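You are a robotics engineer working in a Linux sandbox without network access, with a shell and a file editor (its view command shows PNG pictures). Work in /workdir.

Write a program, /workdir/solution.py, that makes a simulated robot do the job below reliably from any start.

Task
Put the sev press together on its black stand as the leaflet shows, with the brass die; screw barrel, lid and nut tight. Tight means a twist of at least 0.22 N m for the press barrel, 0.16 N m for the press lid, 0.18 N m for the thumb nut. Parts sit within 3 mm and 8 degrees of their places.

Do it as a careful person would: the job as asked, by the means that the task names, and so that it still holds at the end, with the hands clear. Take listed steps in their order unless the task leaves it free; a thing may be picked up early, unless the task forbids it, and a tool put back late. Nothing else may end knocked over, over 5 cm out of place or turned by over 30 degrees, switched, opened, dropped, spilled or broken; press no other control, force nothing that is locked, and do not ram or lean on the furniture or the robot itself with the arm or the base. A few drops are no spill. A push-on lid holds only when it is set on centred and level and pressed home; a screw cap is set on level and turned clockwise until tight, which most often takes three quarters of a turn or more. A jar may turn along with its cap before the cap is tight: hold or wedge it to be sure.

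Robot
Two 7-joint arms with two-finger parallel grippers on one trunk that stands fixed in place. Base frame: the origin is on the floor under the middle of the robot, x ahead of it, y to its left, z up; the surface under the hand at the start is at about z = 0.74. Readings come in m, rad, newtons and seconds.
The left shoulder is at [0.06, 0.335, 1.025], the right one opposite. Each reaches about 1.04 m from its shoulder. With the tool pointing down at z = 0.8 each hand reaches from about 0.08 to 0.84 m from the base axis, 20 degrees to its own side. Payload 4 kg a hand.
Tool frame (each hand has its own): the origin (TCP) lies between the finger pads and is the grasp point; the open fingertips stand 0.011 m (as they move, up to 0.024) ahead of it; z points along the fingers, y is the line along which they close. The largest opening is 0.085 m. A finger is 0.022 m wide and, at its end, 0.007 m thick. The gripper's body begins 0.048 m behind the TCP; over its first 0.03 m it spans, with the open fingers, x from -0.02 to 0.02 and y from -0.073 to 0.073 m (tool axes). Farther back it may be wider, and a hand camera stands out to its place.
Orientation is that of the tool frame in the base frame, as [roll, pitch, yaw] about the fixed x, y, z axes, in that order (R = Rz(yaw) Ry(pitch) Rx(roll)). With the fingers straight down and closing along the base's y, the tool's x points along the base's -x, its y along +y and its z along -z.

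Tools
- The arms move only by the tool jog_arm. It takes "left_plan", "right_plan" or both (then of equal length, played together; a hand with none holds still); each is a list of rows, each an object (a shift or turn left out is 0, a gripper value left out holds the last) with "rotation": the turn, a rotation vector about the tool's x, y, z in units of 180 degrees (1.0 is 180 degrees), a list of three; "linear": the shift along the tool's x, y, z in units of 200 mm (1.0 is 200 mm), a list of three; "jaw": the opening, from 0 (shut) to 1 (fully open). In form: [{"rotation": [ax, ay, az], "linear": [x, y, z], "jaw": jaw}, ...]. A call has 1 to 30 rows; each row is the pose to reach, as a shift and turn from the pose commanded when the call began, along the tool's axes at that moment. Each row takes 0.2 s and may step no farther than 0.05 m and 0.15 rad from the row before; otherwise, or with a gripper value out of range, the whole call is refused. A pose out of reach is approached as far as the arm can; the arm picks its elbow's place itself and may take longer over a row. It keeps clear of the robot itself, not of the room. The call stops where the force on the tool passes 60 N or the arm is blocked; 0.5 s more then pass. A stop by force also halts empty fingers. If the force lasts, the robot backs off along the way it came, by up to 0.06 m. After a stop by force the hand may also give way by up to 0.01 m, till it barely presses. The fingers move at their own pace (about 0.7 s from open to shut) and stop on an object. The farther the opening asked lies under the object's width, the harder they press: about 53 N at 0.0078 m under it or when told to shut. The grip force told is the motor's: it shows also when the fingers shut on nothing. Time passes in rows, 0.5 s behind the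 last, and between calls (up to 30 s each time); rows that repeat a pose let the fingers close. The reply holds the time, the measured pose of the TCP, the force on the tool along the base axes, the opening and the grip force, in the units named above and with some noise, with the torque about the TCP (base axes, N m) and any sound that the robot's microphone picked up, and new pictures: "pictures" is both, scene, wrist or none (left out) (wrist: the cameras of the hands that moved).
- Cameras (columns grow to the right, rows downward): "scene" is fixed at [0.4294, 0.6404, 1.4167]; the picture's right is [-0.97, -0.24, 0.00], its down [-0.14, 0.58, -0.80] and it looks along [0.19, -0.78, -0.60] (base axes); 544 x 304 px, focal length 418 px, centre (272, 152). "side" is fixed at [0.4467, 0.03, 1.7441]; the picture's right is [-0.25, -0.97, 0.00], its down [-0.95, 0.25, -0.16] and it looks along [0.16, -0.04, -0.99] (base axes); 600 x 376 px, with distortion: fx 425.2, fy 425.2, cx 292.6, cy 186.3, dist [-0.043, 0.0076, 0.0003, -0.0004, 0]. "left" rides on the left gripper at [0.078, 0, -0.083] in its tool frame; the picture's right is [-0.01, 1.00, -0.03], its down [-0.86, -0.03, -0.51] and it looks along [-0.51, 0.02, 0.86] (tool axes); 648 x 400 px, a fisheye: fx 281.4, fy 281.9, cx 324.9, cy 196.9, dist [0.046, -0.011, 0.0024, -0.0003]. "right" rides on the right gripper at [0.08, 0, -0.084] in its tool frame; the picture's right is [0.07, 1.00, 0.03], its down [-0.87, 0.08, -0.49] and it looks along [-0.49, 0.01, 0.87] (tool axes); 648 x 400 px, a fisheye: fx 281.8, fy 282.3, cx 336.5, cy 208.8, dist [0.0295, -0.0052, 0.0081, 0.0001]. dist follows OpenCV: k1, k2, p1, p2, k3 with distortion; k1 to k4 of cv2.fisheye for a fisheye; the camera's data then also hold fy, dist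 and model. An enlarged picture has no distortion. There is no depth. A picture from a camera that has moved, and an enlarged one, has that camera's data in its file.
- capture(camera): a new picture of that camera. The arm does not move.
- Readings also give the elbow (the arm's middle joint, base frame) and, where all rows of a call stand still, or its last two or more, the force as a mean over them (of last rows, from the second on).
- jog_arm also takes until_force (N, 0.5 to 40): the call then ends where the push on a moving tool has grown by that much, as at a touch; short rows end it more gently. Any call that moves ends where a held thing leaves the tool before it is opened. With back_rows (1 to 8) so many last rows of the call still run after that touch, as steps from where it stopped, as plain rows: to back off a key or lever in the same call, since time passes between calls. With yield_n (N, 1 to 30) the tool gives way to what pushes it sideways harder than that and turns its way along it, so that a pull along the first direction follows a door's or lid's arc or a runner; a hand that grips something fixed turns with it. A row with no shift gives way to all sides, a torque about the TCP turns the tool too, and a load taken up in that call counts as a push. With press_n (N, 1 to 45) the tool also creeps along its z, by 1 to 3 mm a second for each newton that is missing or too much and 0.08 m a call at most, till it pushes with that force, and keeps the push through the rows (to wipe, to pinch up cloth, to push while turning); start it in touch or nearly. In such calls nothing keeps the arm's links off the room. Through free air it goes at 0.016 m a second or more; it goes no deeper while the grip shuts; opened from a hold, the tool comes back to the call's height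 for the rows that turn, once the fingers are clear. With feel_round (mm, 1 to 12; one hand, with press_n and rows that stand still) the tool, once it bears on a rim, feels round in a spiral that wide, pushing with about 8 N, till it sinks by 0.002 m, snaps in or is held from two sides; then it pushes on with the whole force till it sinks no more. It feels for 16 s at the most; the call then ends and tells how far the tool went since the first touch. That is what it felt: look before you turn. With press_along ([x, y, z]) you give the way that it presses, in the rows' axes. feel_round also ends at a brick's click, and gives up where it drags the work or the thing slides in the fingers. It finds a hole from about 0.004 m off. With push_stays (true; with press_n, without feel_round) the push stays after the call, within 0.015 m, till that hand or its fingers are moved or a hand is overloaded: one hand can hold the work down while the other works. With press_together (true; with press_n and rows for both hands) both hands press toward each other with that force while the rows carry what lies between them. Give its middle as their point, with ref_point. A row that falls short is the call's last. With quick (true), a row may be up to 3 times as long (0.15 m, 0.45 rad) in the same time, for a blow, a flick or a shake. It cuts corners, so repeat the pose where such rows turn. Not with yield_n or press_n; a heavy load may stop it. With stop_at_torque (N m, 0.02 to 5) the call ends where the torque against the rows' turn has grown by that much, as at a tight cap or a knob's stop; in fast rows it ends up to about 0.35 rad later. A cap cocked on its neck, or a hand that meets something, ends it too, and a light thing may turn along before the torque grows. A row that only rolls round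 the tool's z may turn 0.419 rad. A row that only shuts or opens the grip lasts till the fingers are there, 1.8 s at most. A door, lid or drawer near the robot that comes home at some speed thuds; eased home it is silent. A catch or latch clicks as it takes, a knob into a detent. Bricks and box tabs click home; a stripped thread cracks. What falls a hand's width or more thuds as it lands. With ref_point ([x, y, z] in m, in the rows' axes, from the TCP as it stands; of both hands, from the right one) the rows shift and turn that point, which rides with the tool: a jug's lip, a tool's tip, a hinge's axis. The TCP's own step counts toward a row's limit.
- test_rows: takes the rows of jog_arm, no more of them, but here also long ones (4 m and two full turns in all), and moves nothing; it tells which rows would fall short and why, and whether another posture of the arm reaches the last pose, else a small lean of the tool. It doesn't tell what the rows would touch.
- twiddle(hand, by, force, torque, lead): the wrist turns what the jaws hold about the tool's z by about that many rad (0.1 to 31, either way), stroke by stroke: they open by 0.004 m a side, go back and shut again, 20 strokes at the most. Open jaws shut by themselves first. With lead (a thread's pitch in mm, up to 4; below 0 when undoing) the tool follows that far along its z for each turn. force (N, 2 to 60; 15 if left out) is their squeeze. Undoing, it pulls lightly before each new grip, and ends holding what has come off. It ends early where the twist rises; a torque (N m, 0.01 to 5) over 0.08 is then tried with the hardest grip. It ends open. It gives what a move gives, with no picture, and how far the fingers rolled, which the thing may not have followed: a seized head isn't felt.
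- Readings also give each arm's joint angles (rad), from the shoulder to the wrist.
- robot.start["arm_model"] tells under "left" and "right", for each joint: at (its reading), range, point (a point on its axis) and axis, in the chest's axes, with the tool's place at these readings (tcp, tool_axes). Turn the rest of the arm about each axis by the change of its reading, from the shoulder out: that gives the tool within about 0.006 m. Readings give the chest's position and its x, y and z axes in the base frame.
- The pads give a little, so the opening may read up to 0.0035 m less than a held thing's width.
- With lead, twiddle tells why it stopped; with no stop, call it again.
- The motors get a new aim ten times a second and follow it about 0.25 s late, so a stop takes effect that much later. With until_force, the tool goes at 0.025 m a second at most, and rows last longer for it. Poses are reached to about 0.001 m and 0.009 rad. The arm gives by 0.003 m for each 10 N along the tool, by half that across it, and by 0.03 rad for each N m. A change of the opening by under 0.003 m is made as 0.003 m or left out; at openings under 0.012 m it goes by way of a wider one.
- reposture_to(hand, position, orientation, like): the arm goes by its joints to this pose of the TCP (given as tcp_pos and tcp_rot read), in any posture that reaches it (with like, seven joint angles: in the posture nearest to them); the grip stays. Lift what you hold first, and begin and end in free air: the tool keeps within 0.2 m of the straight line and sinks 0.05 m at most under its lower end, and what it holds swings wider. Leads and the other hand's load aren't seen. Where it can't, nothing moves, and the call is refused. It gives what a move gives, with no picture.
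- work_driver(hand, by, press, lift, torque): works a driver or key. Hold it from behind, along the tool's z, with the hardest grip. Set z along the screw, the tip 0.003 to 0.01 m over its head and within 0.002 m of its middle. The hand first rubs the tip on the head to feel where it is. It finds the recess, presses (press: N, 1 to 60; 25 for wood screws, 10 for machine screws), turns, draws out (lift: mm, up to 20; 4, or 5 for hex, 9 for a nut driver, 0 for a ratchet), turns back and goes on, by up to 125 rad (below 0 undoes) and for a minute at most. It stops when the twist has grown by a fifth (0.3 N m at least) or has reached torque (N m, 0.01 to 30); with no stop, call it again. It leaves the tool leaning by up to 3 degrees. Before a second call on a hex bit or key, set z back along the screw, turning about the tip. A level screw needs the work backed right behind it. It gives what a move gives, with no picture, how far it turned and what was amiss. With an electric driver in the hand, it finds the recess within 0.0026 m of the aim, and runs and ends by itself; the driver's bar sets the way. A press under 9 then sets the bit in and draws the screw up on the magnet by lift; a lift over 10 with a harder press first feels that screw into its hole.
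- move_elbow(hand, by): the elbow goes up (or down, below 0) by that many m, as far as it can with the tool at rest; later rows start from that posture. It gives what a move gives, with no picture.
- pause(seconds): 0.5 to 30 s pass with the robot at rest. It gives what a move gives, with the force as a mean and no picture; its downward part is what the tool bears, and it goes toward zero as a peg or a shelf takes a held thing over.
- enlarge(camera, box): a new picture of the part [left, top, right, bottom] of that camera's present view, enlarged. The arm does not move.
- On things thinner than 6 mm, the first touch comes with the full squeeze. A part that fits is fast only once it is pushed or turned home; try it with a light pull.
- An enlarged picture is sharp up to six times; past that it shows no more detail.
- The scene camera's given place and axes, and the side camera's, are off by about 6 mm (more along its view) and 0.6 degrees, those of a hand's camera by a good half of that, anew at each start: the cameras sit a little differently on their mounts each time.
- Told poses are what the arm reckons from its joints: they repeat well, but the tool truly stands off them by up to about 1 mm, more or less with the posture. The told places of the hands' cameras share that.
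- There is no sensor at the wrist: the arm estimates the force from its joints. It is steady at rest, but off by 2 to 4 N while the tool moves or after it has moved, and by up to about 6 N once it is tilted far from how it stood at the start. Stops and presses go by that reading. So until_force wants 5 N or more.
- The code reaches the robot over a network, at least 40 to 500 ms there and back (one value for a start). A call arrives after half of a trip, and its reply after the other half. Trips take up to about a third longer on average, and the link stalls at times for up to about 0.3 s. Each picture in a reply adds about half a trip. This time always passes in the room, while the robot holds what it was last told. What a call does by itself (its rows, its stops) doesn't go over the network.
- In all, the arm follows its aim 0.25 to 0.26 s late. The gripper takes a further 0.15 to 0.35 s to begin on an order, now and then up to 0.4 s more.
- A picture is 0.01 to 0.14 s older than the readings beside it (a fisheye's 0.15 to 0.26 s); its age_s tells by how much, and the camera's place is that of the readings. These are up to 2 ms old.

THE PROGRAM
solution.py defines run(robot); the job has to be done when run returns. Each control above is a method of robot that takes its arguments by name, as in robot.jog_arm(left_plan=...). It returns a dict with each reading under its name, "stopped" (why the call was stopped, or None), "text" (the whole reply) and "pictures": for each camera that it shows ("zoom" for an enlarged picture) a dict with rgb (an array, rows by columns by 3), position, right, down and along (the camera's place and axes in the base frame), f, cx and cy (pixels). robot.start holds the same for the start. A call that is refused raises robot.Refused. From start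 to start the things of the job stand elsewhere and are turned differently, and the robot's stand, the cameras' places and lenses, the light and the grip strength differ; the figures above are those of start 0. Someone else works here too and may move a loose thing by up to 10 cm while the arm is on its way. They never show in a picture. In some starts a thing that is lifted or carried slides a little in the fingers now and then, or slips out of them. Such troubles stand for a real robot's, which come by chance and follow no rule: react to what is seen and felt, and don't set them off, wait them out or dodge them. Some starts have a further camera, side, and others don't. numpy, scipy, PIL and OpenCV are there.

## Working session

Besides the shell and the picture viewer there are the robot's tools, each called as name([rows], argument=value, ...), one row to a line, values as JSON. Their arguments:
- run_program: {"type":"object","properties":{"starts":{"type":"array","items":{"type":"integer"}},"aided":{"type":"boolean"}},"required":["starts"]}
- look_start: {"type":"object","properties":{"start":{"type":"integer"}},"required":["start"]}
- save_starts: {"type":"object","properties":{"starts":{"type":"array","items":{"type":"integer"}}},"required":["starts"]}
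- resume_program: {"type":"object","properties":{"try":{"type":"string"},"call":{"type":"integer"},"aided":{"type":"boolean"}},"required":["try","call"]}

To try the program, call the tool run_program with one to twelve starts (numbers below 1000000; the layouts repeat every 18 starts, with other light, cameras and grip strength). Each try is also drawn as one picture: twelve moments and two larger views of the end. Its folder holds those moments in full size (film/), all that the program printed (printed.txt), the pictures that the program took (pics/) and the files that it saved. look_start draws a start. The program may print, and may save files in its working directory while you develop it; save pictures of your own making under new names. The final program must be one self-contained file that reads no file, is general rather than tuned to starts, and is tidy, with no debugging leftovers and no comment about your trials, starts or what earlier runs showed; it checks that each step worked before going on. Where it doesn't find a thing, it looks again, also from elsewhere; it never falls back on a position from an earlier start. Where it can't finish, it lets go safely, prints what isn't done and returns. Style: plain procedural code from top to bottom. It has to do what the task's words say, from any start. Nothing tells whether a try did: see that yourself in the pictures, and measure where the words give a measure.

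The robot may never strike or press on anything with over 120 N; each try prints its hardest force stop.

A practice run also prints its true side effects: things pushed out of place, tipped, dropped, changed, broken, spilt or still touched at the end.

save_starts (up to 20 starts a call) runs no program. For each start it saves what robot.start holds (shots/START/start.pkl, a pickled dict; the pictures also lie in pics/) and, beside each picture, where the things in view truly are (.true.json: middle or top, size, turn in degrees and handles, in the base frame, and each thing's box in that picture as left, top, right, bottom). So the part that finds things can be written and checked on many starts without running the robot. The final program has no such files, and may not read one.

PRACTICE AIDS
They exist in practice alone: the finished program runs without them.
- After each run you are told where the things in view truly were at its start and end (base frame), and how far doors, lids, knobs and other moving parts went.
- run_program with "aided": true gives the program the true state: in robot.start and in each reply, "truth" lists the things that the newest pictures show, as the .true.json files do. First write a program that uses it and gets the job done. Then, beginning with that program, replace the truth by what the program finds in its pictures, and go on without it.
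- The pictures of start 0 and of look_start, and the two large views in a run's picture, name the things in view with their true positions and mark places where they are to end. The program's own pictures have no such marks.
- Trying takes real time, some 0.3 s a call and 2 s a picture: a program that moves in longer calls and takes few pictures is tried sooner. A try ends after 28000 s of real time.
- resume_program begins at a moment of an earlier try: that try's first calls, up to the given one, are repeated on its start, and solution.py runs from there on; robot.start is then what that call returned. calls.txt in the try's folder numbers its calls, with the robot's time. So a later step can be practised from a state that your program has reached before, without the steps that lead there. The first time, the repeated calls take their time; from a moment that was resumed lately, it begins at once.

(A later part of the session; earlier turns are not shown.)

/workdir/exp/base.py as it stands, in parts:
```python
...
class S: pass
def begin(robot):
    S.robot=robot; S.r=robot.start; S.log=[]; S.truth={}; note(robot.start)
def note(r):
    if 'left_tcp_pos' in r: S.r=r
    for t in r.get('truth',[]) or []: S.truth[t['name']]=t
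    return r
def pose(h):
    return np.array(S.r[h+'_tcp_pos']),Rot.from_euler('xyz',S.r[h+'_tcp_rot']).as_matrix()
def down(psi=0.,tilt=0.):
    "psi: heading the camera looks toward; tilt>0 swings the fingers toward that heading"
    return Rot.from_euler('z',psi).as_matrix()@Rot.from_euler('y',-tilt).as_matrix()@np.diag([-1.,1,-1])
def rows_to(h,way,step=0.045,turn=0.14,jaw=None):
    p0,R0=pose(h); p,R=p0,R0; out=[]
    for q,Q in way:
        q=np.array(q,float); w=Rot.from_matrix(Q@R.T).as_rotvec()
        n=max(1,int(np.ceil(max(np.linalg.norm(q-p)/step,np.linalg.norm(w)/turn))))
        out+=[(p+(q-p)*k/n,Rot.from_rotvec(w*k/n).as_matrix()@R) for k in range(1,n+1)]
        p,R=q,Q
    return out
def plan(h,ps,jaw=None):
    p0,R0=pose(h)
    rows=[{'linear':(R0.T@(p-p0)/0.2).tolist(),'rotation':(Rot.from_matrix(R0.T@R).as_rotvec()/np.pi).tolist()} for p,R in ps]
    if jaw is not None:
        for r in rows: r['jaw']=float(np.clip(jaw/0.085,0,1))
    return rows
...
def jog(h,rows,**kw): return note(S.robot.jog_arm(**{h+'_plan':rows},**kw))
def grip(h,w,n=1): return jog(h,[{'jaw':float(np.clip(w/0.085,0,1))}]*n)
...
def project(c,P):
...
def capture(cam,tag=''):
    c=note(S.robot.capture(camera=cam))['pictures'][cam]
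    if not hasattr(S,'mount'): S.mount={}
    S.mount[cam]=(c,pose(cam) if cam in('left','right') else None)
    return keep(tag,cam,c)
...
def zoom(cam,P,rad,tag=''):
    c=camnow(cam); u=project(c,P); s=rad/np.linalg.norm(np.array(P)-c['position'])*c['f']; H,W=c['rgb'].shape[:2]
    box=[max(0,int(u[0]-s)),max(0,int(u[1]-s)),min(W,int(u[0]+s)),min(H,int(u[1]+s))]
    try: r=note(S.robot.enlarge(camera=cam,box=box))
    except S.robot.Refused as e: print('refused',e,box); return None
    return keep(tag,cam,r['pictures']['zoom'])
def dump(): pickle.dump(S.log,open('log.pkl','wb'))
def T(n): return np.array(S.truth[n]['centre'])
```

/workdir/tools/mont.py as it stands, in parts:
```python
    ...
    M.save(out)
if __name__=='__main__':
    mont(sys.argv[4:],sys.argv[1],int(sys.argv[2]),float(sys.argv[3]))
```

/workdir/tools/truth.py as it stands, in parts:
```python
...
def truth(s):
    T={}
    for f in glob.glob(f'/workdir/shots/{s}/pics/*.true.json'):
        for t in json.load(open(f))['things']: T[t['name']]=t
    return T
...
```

```bash
cd /workdir; ls runs/005_start0; sed -e 's/\["right joints.*//' -e 's/\["left joints.*//' -e 's/gap 0.0852//' runs/005_start0/printed.txt | head -34 | cut -c1-700; python3 - <<'E'
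import pickle,cv2,numpy as np
L=pickle.load(open('runs/005_start0/log.pkl','rb'))
Z=[(i,c) for i,c in enumerate(L) if 'model' not in c and c['tag']]
print([(i,c['tag'],c['rgb'].shape[:2],c['f']) for i,c in Z])
def sheet(Z,out,cols=4,s=480):
    M=np.zeros(((len(Z)+cols-1)//cols*s,cols*s,3),'u1')
    for k,(i,c) in enumerate(Z):
        im=c['rgb'];f=s/max(im.shape);im=cv2.resize(im,None,fx=f,fy=f,interpolation=cv2.INTER_AREA)
        cv2.putText(im,f"{i} {c['tag']}",(3,14),0,.5,(255,255,0))
        M[k//cols*s:k//cols*s+im.shape[0],k%cols*s:k%cols*s+im.shape[1]]=im
    cv2.imwrite(out,M[...,::-1])
sheet(Z[:2]+Z[14:],'/tmp/a.png')
E
```

```text
calls.txt
film
film.png
log.pkl
pics
printed.txt
solution.py
 t 5.8 [0.4498, 0.3998, 1.0502] [3.14, 0.0, -0.14] F [-0.9, -1.6, 0.5] T [0.29, -0.21, -0.03]  0.1 q [-0.171, 0.218, 0.014, 1.597, -0.003, 1.326, 0.325] None 
 t 11.3 [0.5494, -0.1994, 1.0009] [3.134, -0.3, 0.415] F [-0.2, -1.6, 0.8] T [0.42, -0.11, 0.2]  0.0 q [0.093, 0.321, -0.182, 1.676, 0.021, 0.852, 0.147] None 
{'stopped': None, 'text': 'right hand would fall short: row 2 (row 2: joint 4 at its end (1 is at the shoulder); short by 0.035 m and 0.087 rad; another posture of the arm reaches the last pose)', 'right hand would fall short': 'row 2 (row 2: joint 4 at its end (1 is at the shoulder); short by 0.035 m and 0.087 rad; another posture of the arm reaches the last pose)', 'pictures': {}}
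{'stopped': None, 'text': 'every row is in reach', 'every row is in reach': '', 'pictures': {}}
a t 13.9 [0.6951, -0.055, 0.9514] [-3.14, -0.398, 0.412] F [0.7, 0.1, 1.3] T [0.09, 0.27, -0.04]  0.0 q [0.342, 0.721, -0.122, 1.196, 0.11, 0.833, -0.063] None 
b t 15.1 [0.6951, -0.055, 0.9513] [-3.14, -0.398, 0.412] F [0.7, 0.1, 1.0] T [0.09, 0.26, -0.04]  0.1 q [0.342, 0.721, -0.122, 1.196, 0.11, 0.833, -0.063] None []
c t 16.7 [0.6951, -0.055, 0.9513] [-3.14, -0.398, 0.412] F [0.8, 0.1, 1.1] T [0.09, 0.28, -0.04]  0.0 q [0.342, 0.721, -0.122, 1.196, 0.11, 0.833, -0.063] None []
a t 18.4 [0.6946, -0.0545, 0.8899] [-3.14, -0.201, 0.407] F [0.6, -0.5, 1.3] T [0.14, -0.03, -0.06]  0.0 q [0.361, 0.906, -0.112, 0.967, 0.101, 1.072, -0.054] None 
b t 19.6 [0.6944, -0.055, 0.89] [-3.14, -0.203, 0.407] F [0.7, -0.5, 0.9] T [0.25, -0.01, -0.11]  0.2 q [0.361, 0.904, -0.112, 0.972, 0.101, 1.068, -0.054] None []
c t 21.2 [0.6944, -0.055, 0.89] [-3.14, -0.203, 0.407] F [0.7, -0.5, 0.9] T [0.26, -0.01, -0.11]  0.0 q [0.361, 0.904, -0.112, 0.972, 0.101, 1.068, -0.054] None []
a t 23.9 [0.6954, -0.0551, 0.93] [3.14, -0.299, 1.307] F [1.8, 1.0, 1.8] T [0.06, 0.33, 0.05]  0.1 q [0.14, 0.944, -0.44, 0.846, 0.122, 1.215, 0.901] None 
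b t 25.0 [0.6953, -0.0551, 0.9301] [-3.142, -0.299, 1.307] F [1.6, 0.9, 1.2] T [0.09, 0.29, 0.03]  0.0 q [0.14, 0.944, -0.44, 0.843, 0.122, 1.218, 0.901] None []
c t 26.7 [0.6952, -0.0551, 0.93] [-3.142, -0.299, 1.307] F [1.6, 0.9, 1.2] T [0.09, 0.29, 0.03]  0.0 q [0.14, 0.946, -0.44, 0.843, 0.122, 1.218, 0.901] None []
a t 31.3 [0.6957, -0.0553, 0.9288] [3.138, -0.298, -0.489] F [-0.1, -0.7, 0.3] T [0.24, 0.04, 0.17]  0.2 q [0.604, 0.909, 0.232, 0.859, 0.066, 1.218, -0.981] None 
b t 32.5 [0.6957, -0.0551, 0.929] [3.14, -0.298, -0.489] F [-0.1, -0.7, 0.3] T [0.23, 0.03, 0.17]  0.1 q [0.604, 0.909, 0.232, 0.859, 0.066, 1.218, -0.981] None []
c t 34.1 [0.6957, -0.0552, 0.929] [3.138, -0.298, -0.489] F [-0.2, -0.7, 0.2] T [0.23, 0.02, 0.17]  0.0 q [0.604, 0.909, 0.232, 0.859, 0.066, 1.218, -0.981] None []
a t 40.2 [0.6956, -0.055, 0.8695] [3.142, -0.003, -1.4] F [-0.3, -0.3, 1.3] T [0.28, -0.1, -0.01]  0.1 q [0.463, 1.124, 0.232, 0.539, -0.206, 1.492, -1.742] None 
b t 41.3 [0.6956, -0.0551, 0.87] [-3.141, -0.003, -1.398] F [-0.1, -0.2, 1.3] T [0.28, -0.09, -0.01]  0.1 q [0.461, 1.124, 0.232, 0.539, -0.206, 1.492, -1.74] None []
c t 43.0 [0.6956, -0.0551, 0.8699] [-3.141, -0.003, -1.398] F [0.0, -0.3, 1.3] T [0.29, -0.09, -0.01]  0.1 q [0.461, 1.124, 0.232, 0.539, -0.206, 1.492, -1.74] None []
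a t 50.3 [0.695, -0.0549, 0.8702] [-3.14, 0.007, 2.206] F [0.2, 0.0, 1.0] T [0.08, -0.07, -0.01]  0.0 q [0.333, 1.141, -0.34, 0.532, 0.316, 1.494, 1.702] None 
b t 51.4 [0.6949, -0.055, 0.8697] [-3.14, 0.007, 2.202] F [0.1, 0.1, 0.9] T [0.07, -0.09, 0.05]  0.1 q [0.333, 1.143, -0.34, 0.532, 0.316, 1.494, 1.698] None []
c t 53.0 [0.6949, -0.055, 0.8697] [-3.14, 0.007, 2.202] F [0.1, 0.1, 1.0] T [0.07, -0.08, 0.06]  0.0 q [0.333, 1.141, -0.34, 0.532, 0.316, 1.494, 1.698] None []
a t 57.2 [0.6954, -0.0559, 0.96] [-3.138, -0.698, 0.41] F [0.5, -0.1, -0.2] T [0.28, 0.18, -0.09]  0.1 q [0.436, 0.588, 0.054, 1.583, -0.148, 0.278, 0.138] None 
b t 58.3 [0.695, -0.055, 0.9601] [-3.135, -0.698, 0.41] F [0.2, 0.4, 0.1] T [0.23, 0.13, -0.14]  0.1 q [0.435, 0.588, 0.052, 1.583, -0.15, 0.276, 0.14] None []
c t 59.9 [0.695, -0.055, 0.96] [-3.135, -0.698, 0.41] F [0.2, 0.5, 0.1] T [0.23, 0.13, -0.14]  0.1 q [0.435, 0.588, 0.052, 1.583, -0.15, 0.276, 0.14] None []
sealing ring t 64.1 [0.779, -0.1906, 0.8203] [3.142, -0.201, 0.195] F [0.6, 0.2, -0.3] T [0.22, 0.0, -0.01]  0.0 q [0.232, 1.082, 0.127, 0.81, -0.131, 1.054, 0.065] None 
press handle t 67.8 [0.6771, -0.2075, 0.8197] [3.14, -0.199, 0.194] F [0.6, -0.7, -0.2] T [0.27, -0.09, -0.05]  0.1 q [0.248, 0.836, 0.099, 1.36, -0.108, 0.752, 0.077] None 
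press lid t 71.3 [0.5819, -0.1942, 0.8202] [3.142, -0.202, 0.25] F [-1.4, -0.8, 0.8] T [0.25, -0.19, 0.17]  0.0 q [0.307, 0.674, 0.086, 1.721, -0.105, 0.55, 0.087] None 
rubber buffer t 74.9 [0.5035, -0.129, 0.8199] [3.142, -0.196, 0.431] F [0.8, -1.1, 1.5] T [0.31, 0.17, 0.19]  0.0 q [0.44, 0.595, 0.028, 1.895, -0.042, 0.456, 0.049] None 
fine sev die t 88.2 [0.564, 0.0804, 0.8507] [-3.138, -0.3, -0.492] F [-0.6, -1.4, 0.6] T [0.32, -0.21, 0.0]  0.1 q [0.367, 0.632, -0.133, 1.717, 0.154, 0.501, -0.094] None 
thumb nut t 94.4 [0.6402, 0.0738, 0.8495] [3.142, -0.3, -0.446] F [-0.7, -2.0, 0.5] T [0.41, -0.08, 0.15]  0.0 q [0.335, 0.764, -0.127, 1.44, 0.133, 0.644, -0.065] None 
knurled nut t 99.1 [0.7722, 0.3119, 0.851] [-3.14, -0.304, -0.052] F [-0.2, -1.6, 1.9] T [0.37, 0.0, 0.01]  0.4 q [0.0, 0.923, -0.044, 1.086, 0.037, 0.831, 0.01] None 
steel washer t 104.7 [0.8132, 0.0783, 0.8487] [3.142, -0.302, -0.345] F [-0.5, -1.4, 0.6] T [0.31, -0.06, 0.16]  0.2 q [0.302, 1.189, -0.068, 0.506, 0.061, 1.145, 0.01] None 
press barrel t 109.7 [0.7508, 0.1811, 0.85] [-3.14, -0.3, -0.239] F [-0.3, -0.9, 0.7] T [0.17, 0.09, -0.05]  0.1 q [0.232, 0.909, 0.054, 1.114, -0.07, 0.82, 0.073] None 
[(1, 'neck', (648, 648), 1921.1), (2, 'plate', (648, 648), 942.4), (4, 'neck', (648, 648), 1397.3), (5, 'plate', (648, 648), 701.7), (7, 'neck', (648, 648), 1732.9), (8, 'plate', (648, 648), 853.2), (10, 'neck', (648, 648), 1732.9), (11, 'plate', (648, 648), 854.2), (13, 'neck', (648, 648), 1203.7), (14, 'plate', (648, 648), 582.3), (16, 'neck', (648, 648), 1196.7), (17, 'plate', (648, 648), 580.6), (19, 'neck', (648, 648), 1954.7), (20, 'plate', (648, 648), 939.4), (22, 'sealing ring', (648, 648), 1449.0), (24, 'press handle', (648, 648), 743.8), (26, 'press lid', (648, 648), 1408.2), (28, 'rubber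 buffer', (648, 648), 1926.2), (30, 'tip', (648, 648), 1648.2), (31, 'disc', (648, 648), 2259.2), (33, 'fine sev die', (648, 648), 1916.0), (35, 'thumb nut', (648, 648), 2417.3), (37, 'knurled nut', (648, 648), 2417.3), (39, 'steel washer', (648, 648), 1813.0), (41, 'press barrel', (648, 648), 668.7), (43, 'plside', (304, 544), 2885.4), (44, 'plside', (304, 544), 2701.2), (45, 'neckside', (304, 544), 2885.4)]
```

View /tmp/a.png

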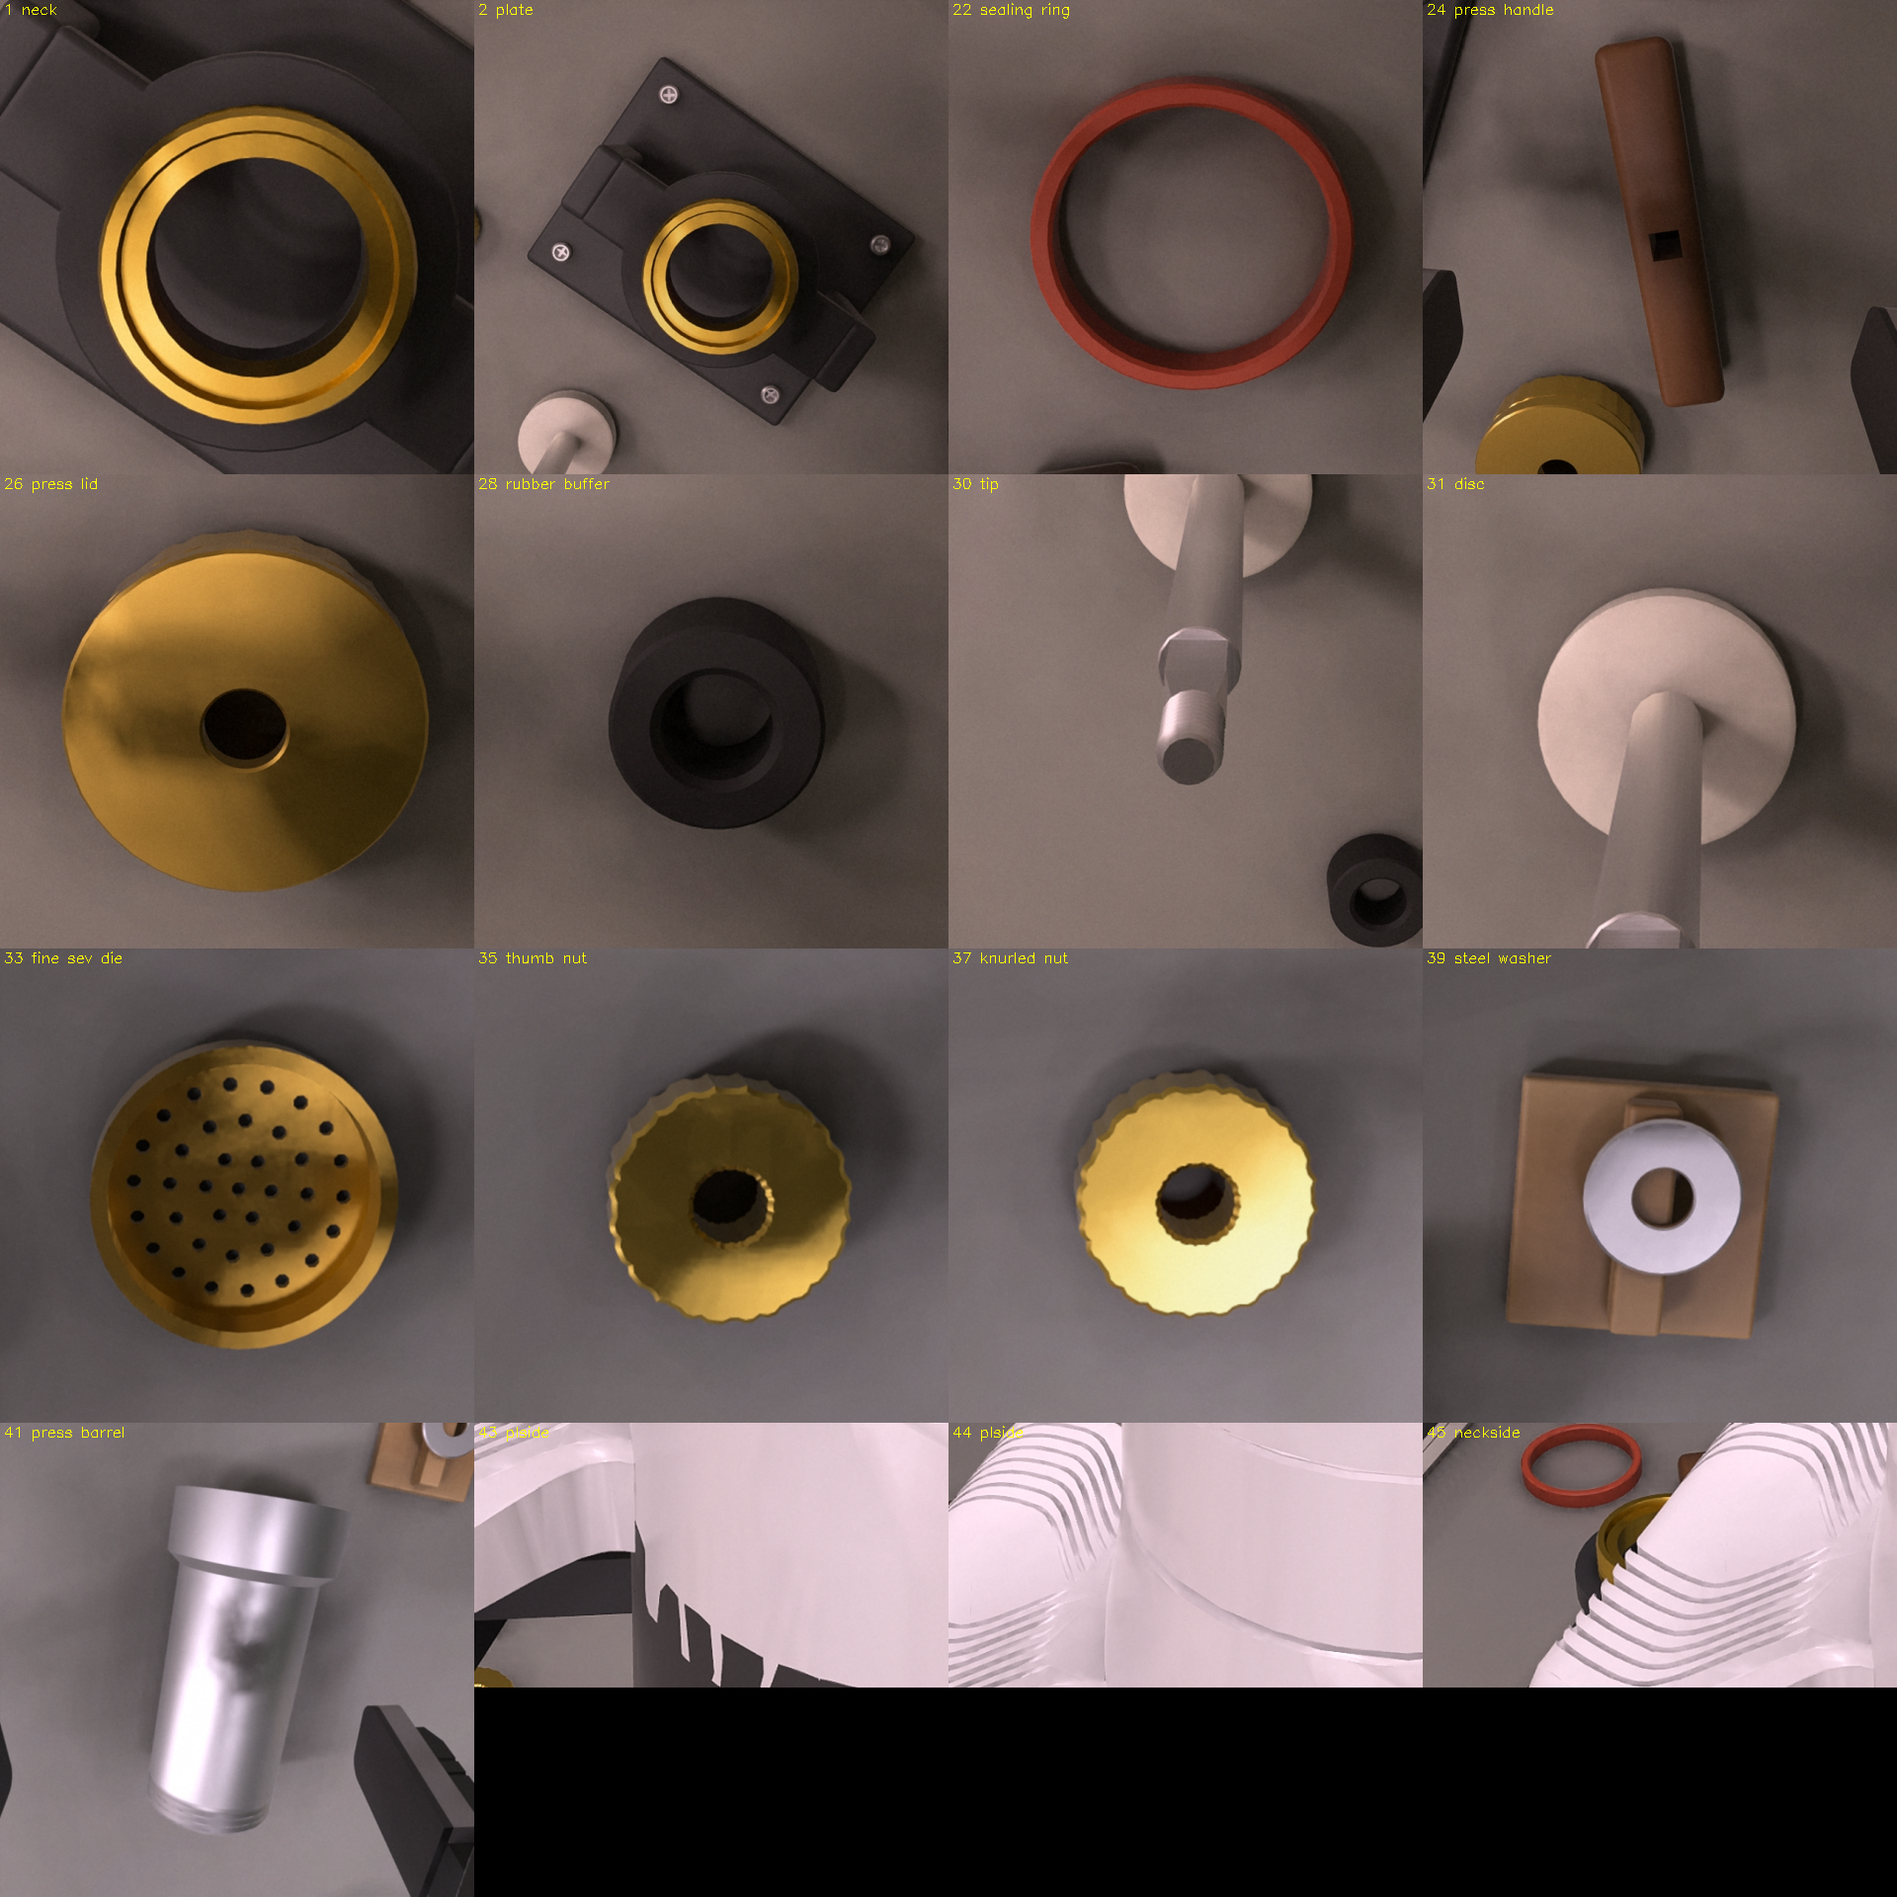

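```bash
cd /workdir; cat > exp/vis.py <<'E'
from scipy.optimize import least_squares
from scipy.ndimage import map_coordinates, gaussian_filter1d
def fixed(c,x):
    p,R=c['tool']; D=R@Rot.from_rotvec(x[3:6]).as_matrix()@R.T; c=dict(c)
    c['position']=c['position']+R@x[:3]
    for k in('right','down','along'): c[k]=D@c[k]
    return c
def sample(c,P):
    u=(project(c,P)-.5).astype('f4'); return cv2.remap(c['rgb'].astype('f4'),u[...,0],u[...,1],cv2.INTER_LINEAR)
def circ(c,C,r,rng,n=90,sign=0,ax=(np.array([1.,0,0]),np.array([0,1.,0]))):
    a=np.arange(n)*2*np.pi/n; d=np.cos(a)[:,None]*ax[0]+np.sin(a)[:,None]*ax[1]; s=np.linspace(-rng,rng,61)
    P=C+d[:,None]*(r+s)[None,:,None]; I=np.sqrt(sample(c,P)); g=gaussian_filter1d(I,max(1,0.00012/(s[1]-s[0])),axis=1,order=1)
    g=np.linalg.norm(g,axis=2) if not sign else sign*g.sum(2)
    k=g.argmax(1); return project(c,P[np.arange(n),k])
def hit(c,u,z):
    d=c['along']+((u[...,0]-c['cx'])/c['f'])[...,None]*c['right']+((u[...,1]-c['cy'])/c['f'])[...,None]*c['down']
    return c['position']+d*((z-c['position'][2])/d[...,2])[...,None]
def cfit(c,C,r,sign=0,rngs=(.003,.0015,.0007)):
    C=np.array(C,float)
    for rng in rngs:
        u=circ(c,C,r,rng,sign=sign); Q=hit(c,u,C[2])
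        f=least_squares(lambda x:(np.hypot(*(Q[:,:2]-x[:2]).T)-x[2])*1e3,[C[0],C[1],r],loss='cauchy',f_scale=.15)
        C[:2]=f.x[:2]; r=f.x[2]
    return C,r,np.mean(abs(f.fun)<.2),u
def ortho(c,C,rad,n=400):
    s=np.linspace(rad,-rad,n); X,Y=np.meshgrid(s,s,indexing='ij'); return sample(c,np.stack([X,Y,X*0],-1)+C).astype('u1')
E
cat > /tmp/cal.py <<'E'
exec(open('exp/base.py').read()); exec(open('exp/vis.py').read())
np.set_printoptions(precision=2,suppress=True,linewidth=200)
L=pickle.load(open('runs/005_start0/log.pkl','rb'))
N=[c for c in L if c['tag']=='neck' and 'model' not in c]; Pl=[c for c in L if c['tag']=='plate']
obs=[]
for c in N:
    im=ortho(c,[.686,-.057,.814],.04,160).astype(float); m=(im[...,1]-im[...,2])>25; i,j=np.nonzero(m)
    C=np.array([.686+.04-i.mean()*.08/159,-.057+.04-j.mean()*.08/159,.814])
    a=cfit(c,C,.019,1); b=cfit(c,C+[0,0,.004],.027,-1); print(a[0]*1e3,a[1]*1e3,a[2],b[0]*1e3,b[1]*1e3,b[2],c['position']); obs.append((c,a[3],b[3]))
so=[]
ims=[]
for c in Pl:
    im=ortho(c,[.686,-.057,.748],.1,800); ims.append(cv2.resize(im,(400,400)))
    for sx,sy in((1,1),(1,-1),(-1,1),(-1,-1)):
        C=np.array([.686,-.057,.748])+Rot.from_euler('z',-.122).apply([sx*.04,sy*.055,0])
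        w=ortho(c,C,.008,64).astype(float).sum(2); m=w>np.median(w)*1.35; i,j=np.nonzero(m)
        if len(i)<300: continue
        C=C+[.008-i.mean()*.016/63,.008-j.mean()*.016/63,0]
        a=cfit(c,C,.0042,-1,(.002,.001,.0005))
        if a[2]>.6: so.append((c,sx,sy,a[3]))
        print(sx,sy,a[0]*1e3,round(a[1]*1e3,2),round(a[2],2),end=' | ')
    print()
def res(x,parts=False):
    x=x*1e-3; out=[]
    for c,ui,uo in obs:
        c=fixed(c,x); out.append(np.hypot(*(hit(c,ui,x[8])[:,:2]-x[6:8]).T)-x[9])
        Q=hit(c,uo,x[10])[:,:2]-x[6:8]; far=(Q*(c['position'][:2]-x[6:8]-Q)).sum(1)<0
        out.append((np.hypot(*Q.T)-x[11])*far)
    for c,sx,sy,u in so:
        C=x[6:8]+Rot.from_euler('z',x[12]).apply([sx*x[13],sy*x[14],0])[:2]
        out.append((np.hypot(*(hit(fixed(c,x),u,x[15])[:,:2]-C).T)-x[16])*.5)
    return out if parts else np.concatenate(out)*1e3
f=least_squares(res,np.r_[np.zeros(6),686,-57,814,19,818,27,-122,40,55,748,4.2],loss='soft_l1',f_scale=.3)
print(f.x); print(np.array([np.median(abs(o))*1e3 for o in res(f.x,True)]))
x=f.x*1e-3
for i,C,rs in((22,[.779,-.19,.748],(.027,.0235)),(26,[.581,-.195,.758],(.0295,.0065)),(28,[.504,-.128,.754],(.013,.0075)),(31,[.579,-.04,.75],(.0215,))):
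    for r in rs:
        a=cfit(fixed(L[i],x),C,r,0,(.0012,.0007)); print(L[i]['tag'],a[0]*1e3,a[1]*1e3,a[2])
E
python3 /tmp/cal.py
```

```text
[690.52 -60.7  814.  ] 19.76812769807709 0.9444444444444444 [690.66 -60.66 818.  ] 27.333493142411065 0.8222222222222222 [ 0.73 -0.04  1.06]
[689.83 -61.16 814.  ] 20.140561520075643 0.8888888888888888 [690.14 -61.05 818.  ] 27.804711323277278 0.8 [ 0.75 -0.03  0.99]
[692.12 -61.6  814.  ] 19.92545093534174 1.0 [692.21 -61.44 818.  ] 27.57796571149012 0.7555555555555555 [ 0.71 -0.01  1.03]
[689.71 -58.87 814.  ] 19.90587605528286 1.0 [690.53 -59.25 818.  ] 28.096217598690963 0.6333333333333333 [ 0.74 -0.08  1.03]
[689.99 -56.4  814.  ] 20.354591058668635 1.0 [690.07 -56.8  818.  ] 28.071002598599005 0.9444444444444444 [ 0.71 -0.13  0.95]
[694.56 -61.65 814.  ] 20.45535683009628 1.0 [692.12 -62.08 818.  ] 26.252769217579484 0.4 [0.65 0.01 0.95]
[689.84 -60.53 814.  ] 19.73931307363383 1.0 [690.24 -60.28 818.  ] 27.66836489339651 0.7666666666666667 [ 0.7  -0.05  1.08]
1 1 [740.88  -7.16 748.  ] 3.81 1.0 | 1 -1 [ 727.04 -123.79  748.  ] 4.7 1.0 | -1 1 [654.67   3.07 748.  ] 3.86 1.0 | -1 -1 [ 640.93 -113.34  748.  ] 4.31 0.79 | 
-1 1 [654.5    3.53 748.  ] 3.87 1.0 | -1 -1 [ 643.22 -108.63  748.  ] 3.57 0.48 | 
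-1 1 [656.16   2.85 748.  ] 3.84 1.0 | -1 -1 [ 642.36 -113.88  748.  ] 4.5 0.82 | 
1 1 [740.6   -5.47 748.  ] 3.83 1.0 | 1 -1 [ 726.28 -121.84  748.  ] 4.02 0.63 | -1 1 [654.11   4.82 748.  ] 3.86 1.0 | -1 -1 [ 640.78 -112.41  748.  ] 4.67 0.91 | 
1 1 [741.19  -4.21 748.  ] 3.91 0.98 | 1 -1 [ 726.96 -122.86  748.  ] 4.76 1.0 | -1 -1 [ 639.94 -112.42  748.  ] 3.85 1.0 | 
-1 1 [656.84   4.85 748.  ] 3.86 1.0 | -1 -1 [ 642.77 -112.88  748.  ] 4.63 0.87 | 
1 1 [739.63  -7.11 748.  ] 3.82 1.0 | 1 -1 [ 725.83 -123.65  748.  ] 4.68 1.0 | -1 1 [653.5    3.08 748.  ] 3.85 1.0 | -1 -1 [ 639.74 -113.23  748.  ] 4.27 0.77 | 
[  -3.14   -1.57    5.04    0.08    4.04   -7.05  692.01  -59.09  818.74   18.91  820.33   26.79 -111.97   42.05   56.97  751.07    3.98]
[0.13 0.23 0.04 0.06 0.16 0.14 0.12 0.02 0.13 0.11 0.09 0.27 0.07 0.21 0.13 0.29 0.12 0.07 0.13 0.13 0.12 0.14 0.29 0.12 0.3  0.15 0.29 0.13 0.13 0.23 0.13 0.31 0.11 0.13]
sealing ring [ 779.76 -189.34  748.  ] 26.60501310069799 0.7888888888888889
sealing ring [ 779.52 -189.41  748.  ] 23.773307832011668 0.8
press lid [ 581.46 -194.64  758.  ] 28.872277778780386 0.7222222222222222
press lid [ 581.8 -194.4  758. ] 6.835370376651422 0.8555555555555555
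rubber buffer [ 504.41 -127.08  754.  ] 12.563258907275154 0.7555555555555555
rubber buffer [ 504.2  -127.28  754.  ] 7.584168836332718 0.5444444444444444
disc [578.79 -39.97 750.  ] 21.78204706263723 0.8444444444444444
```

```bash
cd /workdir; cat >> exp/base.py <<'E'
SH={'left':np.array([.06,.33,1.025]),'right':np.array([.06,-.33,1.025])}
def lean(h,P,t,d=0):
    v=np.array(P)-SH[h]; return down(np.arctan2(v[1],v[0])+d+np.pi,-t)
def sh(h,tag=''):
    r=S.r; extra=[l for l in r['text'].split('\n') if not l.startswith(('left_','right_','chest','t:','left joints','right joints'))]
    print(tag,'t',r['t'],(np.array(r[h+'_tcp_pos'])*1e3).round(1),'F',r[h+'_ft_force'],'T',r[h+'_torque'],'gap',r[h+'_finger_gap'],r[h+'_grip_force'],extra or '')
def tr(h,*names):
    capture(h)
    for n in names: t=S.truth[n]; print('   TRUE',n,t['centre'],t['yaw'],t['tilt'],t['foot_top_z'])
def move(h,*way,jaw=None,step=0.045,turn=0.14,**kw):
    ps=rows_to(h,way,step,turn)
    while ps:
        r=note(S.robot.jog_arm(**{h+'_plan':plan(h,ps[:30],jaw)},**kw)); ps=ps[30:]
        if r['stopped']: break
    return r
def exact(h,p,R):
    for k in range(4):
        move(h,(p,R))
        if np.linalg.norm(pose(h)[0]-p)<.0003: break
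E
cat > exp/e2.py <<'E'
def run(robot):
    begin(robot); h='right'
    neck=np.array([0.692,-0.059,0.82])
    move('left',([0.45,0.3,1.05],down(1.5)),([0.3,0.45,1.05],down(3.5)))
    P=np.array([.6,-.35,.79])
    move(h,([0.5,-0.25,1.03],down(-1.5)),([0.55,-0.3,1.0],lean(h,P,0)),(P,lean(h,P,0)));sh(h)
    for k in range(3): move(h,(P,lean(h,P,0))); sh(h,'corr')
    for k in range(5): jog(h,[{'linear':[0,.0002/.2,0]}]); sh(h,'y+.2')
    for k in range(5): jog(h,[{'linear':[0,-.0002/.2,0]}]); sh(h,'y-.2')
    for g,t,st in ((.085,0,.002),(.06,0,.002),(.045,0,.002),(.025,0,.002),(0.008,0,.002),(0.008,0,.0007),(.025,.5,.002)):
        R=lean(h,P,t); move(h,(P*[1,1,0]+[0,0,.775],R),jaw=g); sh(h,f'pre {g} {t}')
        move(h,(P*[1,1,0]+[0,0,.745],R),step=st,until_force=6); sh(h,'touch')
        note(robot.pause(seconds=.5)); sh(h,'rest')
        jog(h,[{}]); sh(h,'null row')
        jog(h,[{'linear':[0,0,-.005/.2]}]); sh(h,'up5')
    move(h,(P+[0,0,.2],R),quick=True,step=.12); sh(h,'quick')
    D=T('fine sev die'); R=lean(h,D,0.15)
    move(h,([.48,-.1,1.0],R),(D+[0,0,.25],R),jaw=.058)
    exact(h,D+[0,0,.03]-R[:,2]*.0215,R)
    exact(h,D+[0,0,.002]-R[:,2]*.0215,R); sh(h,'at die')
    grip(h,.042); sh(h,'grip'); p0=pose(h)[0]; off=R.T@(D-p0)
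    move(h,(p0+[0,0,.2],R)); tr(h,'fine sev die'); sh(h); zoom(h,pose(h)[0]+R@off,.035,'held')
    R=lean(h,neck,.15); p=neck-R@off
    move(h,(p+[0,0,.12],R)); exact(h,p+[0,0,.02],R); sh(h); tr(h,'fine sev die'); zoom(h,neck+[0,0,.01],.045,'over')
    move(h,(p+[0,0,-.005],R),step=.001,until_force=6); sh(h,'down'); tr(h,'fine sev die'); zoom(h,neck,.045,'down'); zoom('scene',neck,.05,'down')
    grip(h,.06); move(h,(p+[0,0,.05],R)); tr(h,'fine sev die'); zoom(h,neck,.045,'down'); zoom('scene',neck,.05,'down')
    dump()
E
cat exp/base.py exp/e2.py > solution.py
cat > tools/sheet.py <<'E'
import pickle,cv2,numpy as np,sys
def sheet(Z,out,cols=4,s=480):
    rows=[]
    for r in range(0,len(Z),cols):
        ims=[]
        for lab,im in Z[r:r+cols]:
            f=s/max(im.shape);im=cv2.resize(im,None,fx=f,fy=f,interpolation=cv2.INTER_AREA)
            if im.ndim==2: im=np.dstack([im]*3)
            cv2.putText(im,lab,(3,14),0,.5,(255,255,0)); ims.append(im)
        M=np.zeros((max(i.shape[0] for i in ims),min(cols,len(Z))*s,3),'u1')
        for k,im in enumerate(ims): M[:im.shape[0],k*s:k*s+im.shape[1]]=im
        rows.append(M)
    cv2.imwrite(out,np.vstack(rows)[...,::-1])
if __name__=='__main__':
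    L=pickle.load(open(sys.argv[1]+'/log.pkl','rb'))
    Z=[(f"{i} {c['tag']}",c['rgb']) for i,c in enumerate(L) if c['tag']]
    if len(sys.argv)>4: Z=eval(sys.argv[4])
    sheet(Z,'/tmp/a.png',int(sys.argv[2]),int(sys.argv[3]))
E
```

```text
(no output)
```

run_program(starts=[0], aided=true)

```text
start 0: the program ran to its end; ended at 105 s after 81 calls; force stops 0; side effects: none; picture: runs/006_start0/film.png
truly, at the start (base frame, m): fine sev die middle [0.563, 0.061, 0.745], turned -4.0 degrees; sealing ring middle [0.779, -0.19, 0.744], turned 43.0 degrees; press plunger middle [0.579, -0.04, 0.818], turned 28.0 degrees; rubber buffer middle [0.504, -0.128, 0.747], turned -121.0 degrees; press handle middle [0.676, -0.208, 0.749], turned 25.0 degrees; steel washer middle [0.813, 0.058, 0.755], turned -103.0 degrees; press barrel middle [0.75, 0.161, 0.769], turned 156.0 degrees; press lid middle [0.581, -0.195, 0.749], turned -12.0 degrees; thumb nut middle [0.64, 0.054, 0.746], turned -4.0 degrees; star die middle [0.581, 0.133, 0.745], turned -91.0 degrees; ribbon die middle [0.591, 0.273, 0.745], turned -54.0 degrees; wide spacer middle [0.633, 0.376, 0.752], turned -109.0 degrees; narrow spacer middle [0.691, 0.331, 0.746], turned -97.0 degrees
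truly, at the end (base frame, m): fine sev die middle [0.692, -0.06, 0.824], turned -18.0 degrees; sealing ring middle [0.779, -0.19, 0.744], turned 43.0 degrees; press plunger middle [0.579, -0.04, 0.818], turned 28.0 degrees; rubber buffer middle [0.504, -0.128, 0.747], turned -121.0 degrees; press handle middle [0.676, -0.208, 0.749], turned 25.0 degrees; steel washer middle [0.813, 0.058, 0.755], turned -103.0 degrees; press barrel middle [0.75, 0.161, 0.769], turned 156.0 degrees; press lid middle [0.581, -0.195, 0.749], turned -12.0 degrees; thumb nut middle [0.64, 0.054, 0.746], turned -4.0 degrees; washer rest middle [0.81, 0.062, 0.747], turned -116.0 degrees; sev press leaflet middle [0.952, -0.073, 0.873], turned -97.0 degrees; star die middle [0.581, 0.133, 0.745], turned -91.0 degrees; ribbon die middle [0.591, 0.273, 0.745], turned -54.0 degrees; knurled nut middle [0.772, 0.292, 0.746], turned -68.0 degrees; narrow spacer middle [0.691, 0.331, 0.746], turned -97.0 degrees; end collar middle [0.609, 0.456, 0.744], turned -82.0 degrees
9.9 -350.3  763.9] F [-0.3, -0.3, 1.3] T [0.26, 0.02, -0.01] gap 0.0084 0.1 
null row t 57.4 [ 599.9 -350.3  763.9] F [-0.2, -0.4, 1.3] T [0.27, 0.03, -0.02] gap 0.0084 0.0 
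up5 t 58.4 [ 599.4 -350.6  769. ] F [-0.2, -0.4, 0.9] T [0.31, -0.06, -0.16] gap 0.0084 0.0 
pre 0.008 0 t 59.3 [ 600.1 -349.9  774.5] F [0.5, -0.3, 1.0] T [0.19, -0.02, 0.0] gap 0.0084 0.2 
touch t 64.2 [ 600.4 -350.2  763.9] F [0.0, 0.2, 1.4] T [0.27, -0.04, 0.22] gap 0.0084 0.0 ["stopped in row 21 (right hand): the force on the tool changed by as much as was asked; the commanded pose now lies on the row's line, as far along as the tool got"]
rest t 65.3 [ 600.6 -350.2  763.9] F [0.1, 0.2, 0.9] T [0.27, -0.05, 0.22] gap 0.0084 0.2 
null row t 66.2 [ 600.6 -350.2  763.9] F [0.2, 0.3, 0.8] T [0.26, -0.05, 0.22] gap 0.0084 0.1 
up5 t 67.0 [ 600.1 -350.2  768.5] F [0.5, 0.3, 0.2] T [0.27, 0.05, -0.05] gap 0.0084 0.2 
pre 0.025 0.5 t 68.7 [ 600.6 -349.4  775.3] F [0.9, -0.3, 0.2] T [0.25, 0.21, -0.11] gap 0.0256 0.1 
touch t 71.0 [ 600.6 -349.6  765.7] F [0.7, 0.0, 0.0] T [0.15, 0.09, -0.07] gap 0.0256 0.1 ["stopped in row 8 (right hand): the force on the tool changed by as much as was asked; the commanded pose now lies on the row's line, as far along as the tool got"]
rest t 72.1 [ 600.7 -349.6  765.7] F [0.7, 0.1, 0.2] T [0.15, 0.11, -0.07] gap 0.0256 0.0 
null row t 73.0 [ 600.7 -349.6  765.7] F [0.6, 0.1, 0.1] T [0.14, 0.1, -0.07] gap 0.0256 0.0 
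up5 t 73.8 [ 597.8 -350.1  770.3] F [0.5, 0.7, -0.3] T [0.12, 0.05, -0.13] gap 0.0256 0.1 
quick t 75.2 [ 598.8 -349.5  989.5] F [-0.1, -1.4, -0.9] T [0.43, 0.07, 0.11] gap 0.0256 0.0 
at die t 85.8 [560.8  58.5 768.8] F [-0.7, -0.7, 1.7] T [0.17, -0.09, -0.23] gap 0.0584 0.0 
grip t 87.1 [560.8  58.6 768.9] F [-0.8, -0.8, 1.7] T [0.18, -0.1, -0.23] gap 0.0448 15.6 
   TRUE fine sev die [0.563, 0.06, 0.946] -4.0 0 [0.941, 0.952]
 t 88.7 [559.8  58.5 969. ] F [-0.1, -1.3, 0.0] T [0.21, 0.01, -0.05] gap 0.0448 16.2 
 t 95.8 [689.2 -60.1 864.6] F [1.1, -0.5, 0.7] T [0.25, 0.12, 0.15] gap 0.0448 15.6 
   TRUE fine sev die [0.693, -0.06, 0.841] -18.0 1 [0.835, 0.847]
down t 101.0 [688.7 -60.3 848.4] F [0.5, -0.5, 2.7] T [0.24, 0.26, 0.08] gap 0.0448 15.9 ["stopped in row 21 (right hand): the force on the tool changed by as much as was asked; the commanded pose now lies on the row's line, as far along as the tool got"]
   TRUE fine sev die [0.692, -0.06, 0.825] -18.0 1 [0.819, 0.831]
   TRUE fine sev die [0.692, -0.06, 0.824] -18.0 0 [0.819, 0.83]
```

```bash
cd /workdir; sed -e 's/\["stopped.*/STOP/' runs/006_start0/printed.txt | grep -v -e ^null -e ^up5 -e ^pre -e ^rest| head -21 | cut -c1-200; python3 tools/sheet.py runs/006_start0 3 420
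```

```text
 t 12.2 [ 600.3 -350.4  789.4] F [-1.2, 0.5, 0.9] T [0.04, -0.21, 0.1] gap 0.0852 0.1 
corr t 13.1 [ 600.2 -349.   790.8] F [-1.3, 0.4, 1.1] T [0.07, -0.25, 0.02] gap 0.0852 0.2 
corr t 13.9 [ 600.4 -350.2  789.8] F [-1.2, 0.4, 1.2] T [0.05, -0.23, 0.1] gap 0.0852 0.1 
corr t 14.8 [ 599.3 -350.4  789.6] F [-1.3, 0.2, 0.9] T [0.1, -0.18, 0.02] gap 0.0852 0.0 
y+.2 t 15.6 [ 599.4 -350.4  789.7] F [-1.3, 0.2, 0.9] T [0.1, -0.17, 0.03] gap 0.0852 0.0 
y+.2 t 16.4 [ 599.4 -350.4  789.7] F [-1.2, 0.3, 0.9] T [0.09, -0.16, 0.03] gap 0.0852 0.1 
y+.2 t 17.3 [ 599.4 -350.3  789.7] F [-1.2, 0.3, 0.8] T [0.09, -0.16, 0.03] gap 0.0852 0.0 
y+.2 t 18.1 [ 599.4 -350.4  789.7] F [-1.1, 0.3, 0.8] T [0.09, -0.15, 0.02] gap 0.0852 0.1 
y+.2 t 18.9 [ 599.7 -351.3  789.8] F [-1.2, 0.1, 1.0] T [0.17, -0.14, -0.02] gap 0.0852 0.1 
y-.2 t 19.8 [ 599.6 -351.3  789.6] F [-1.2, 0.1, 1.0] T [0.17, -0.15, -0.02] gap 0.0852 0.0 
y-.2 t 20.6 [ 599.4 -350.4  789.7] F [-1.3, -0.2, 0.8] T [0.21, -0.26, -0.01] gap 0.0852 0.1 
y-.2 t 21.5 [ 599.5 -350.4  790. ] F [-1.3, -0.3, 0.8] T [0.23, -0.27, -0.01] gap 0.0852 0.0 
y-.2 t 22.3 [ 599.5 -350.4  789.9] F [-1.3, -0.3, 0.8] T [0.23, -0.27, -0.01] gap 0.0852 0.0 
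y-.2 t 23.2 [ 599.5 -350.4  789.9] F [-1.3, -0.3, 0.8] T [0.23, -0.27, -0.01] gap 0.0852 0.0 
touch t 28.0 [ 600.1 -350.6  750.5] F [-1.3, -0.6, 3.0] T [0.26, -0.13, 0.09] gap 0.0852 0.4 STOP
touch t 35.2 [ 600.  -350.2  758.4] F [0.2, -0.6, 1.2] T [0.31, 0.0, 0.09] gap 0.0604 0.2 STOP
touch t 42.1 [ 599.6 -349.4  761.4] F [0.3, 0.4, 2.3] T [0.18, -0.02, 0.07] gap 0.0452 0.1 STOP
touch t 48.7 [ 599.7 -350.   763.3] F [-0.4, 0.0, 2.8] T [0.15, 0.01, 0.14] gap 0.0252 0.5 STOP
touch t 55.4 [ 600.  -350.3  763.9] F [-0.3, -0.4, 1.9] T [0.26, 0.01, -0.02] gap 0.0084 0.0 STOP
touch t 64.2 [ 600.4 -350.2  763.9] F [0.0, 0.2, 1.4] T [0.27, -0.04, 0.22] gap 0.0084 0.0 STOP
touch t 71.0 [ 600.6 -349.6  765.7] F [0.7, 0.0, 0.0] T [0.15, 0.09, -0.07] gap 0.0256 0.1 STOP
```

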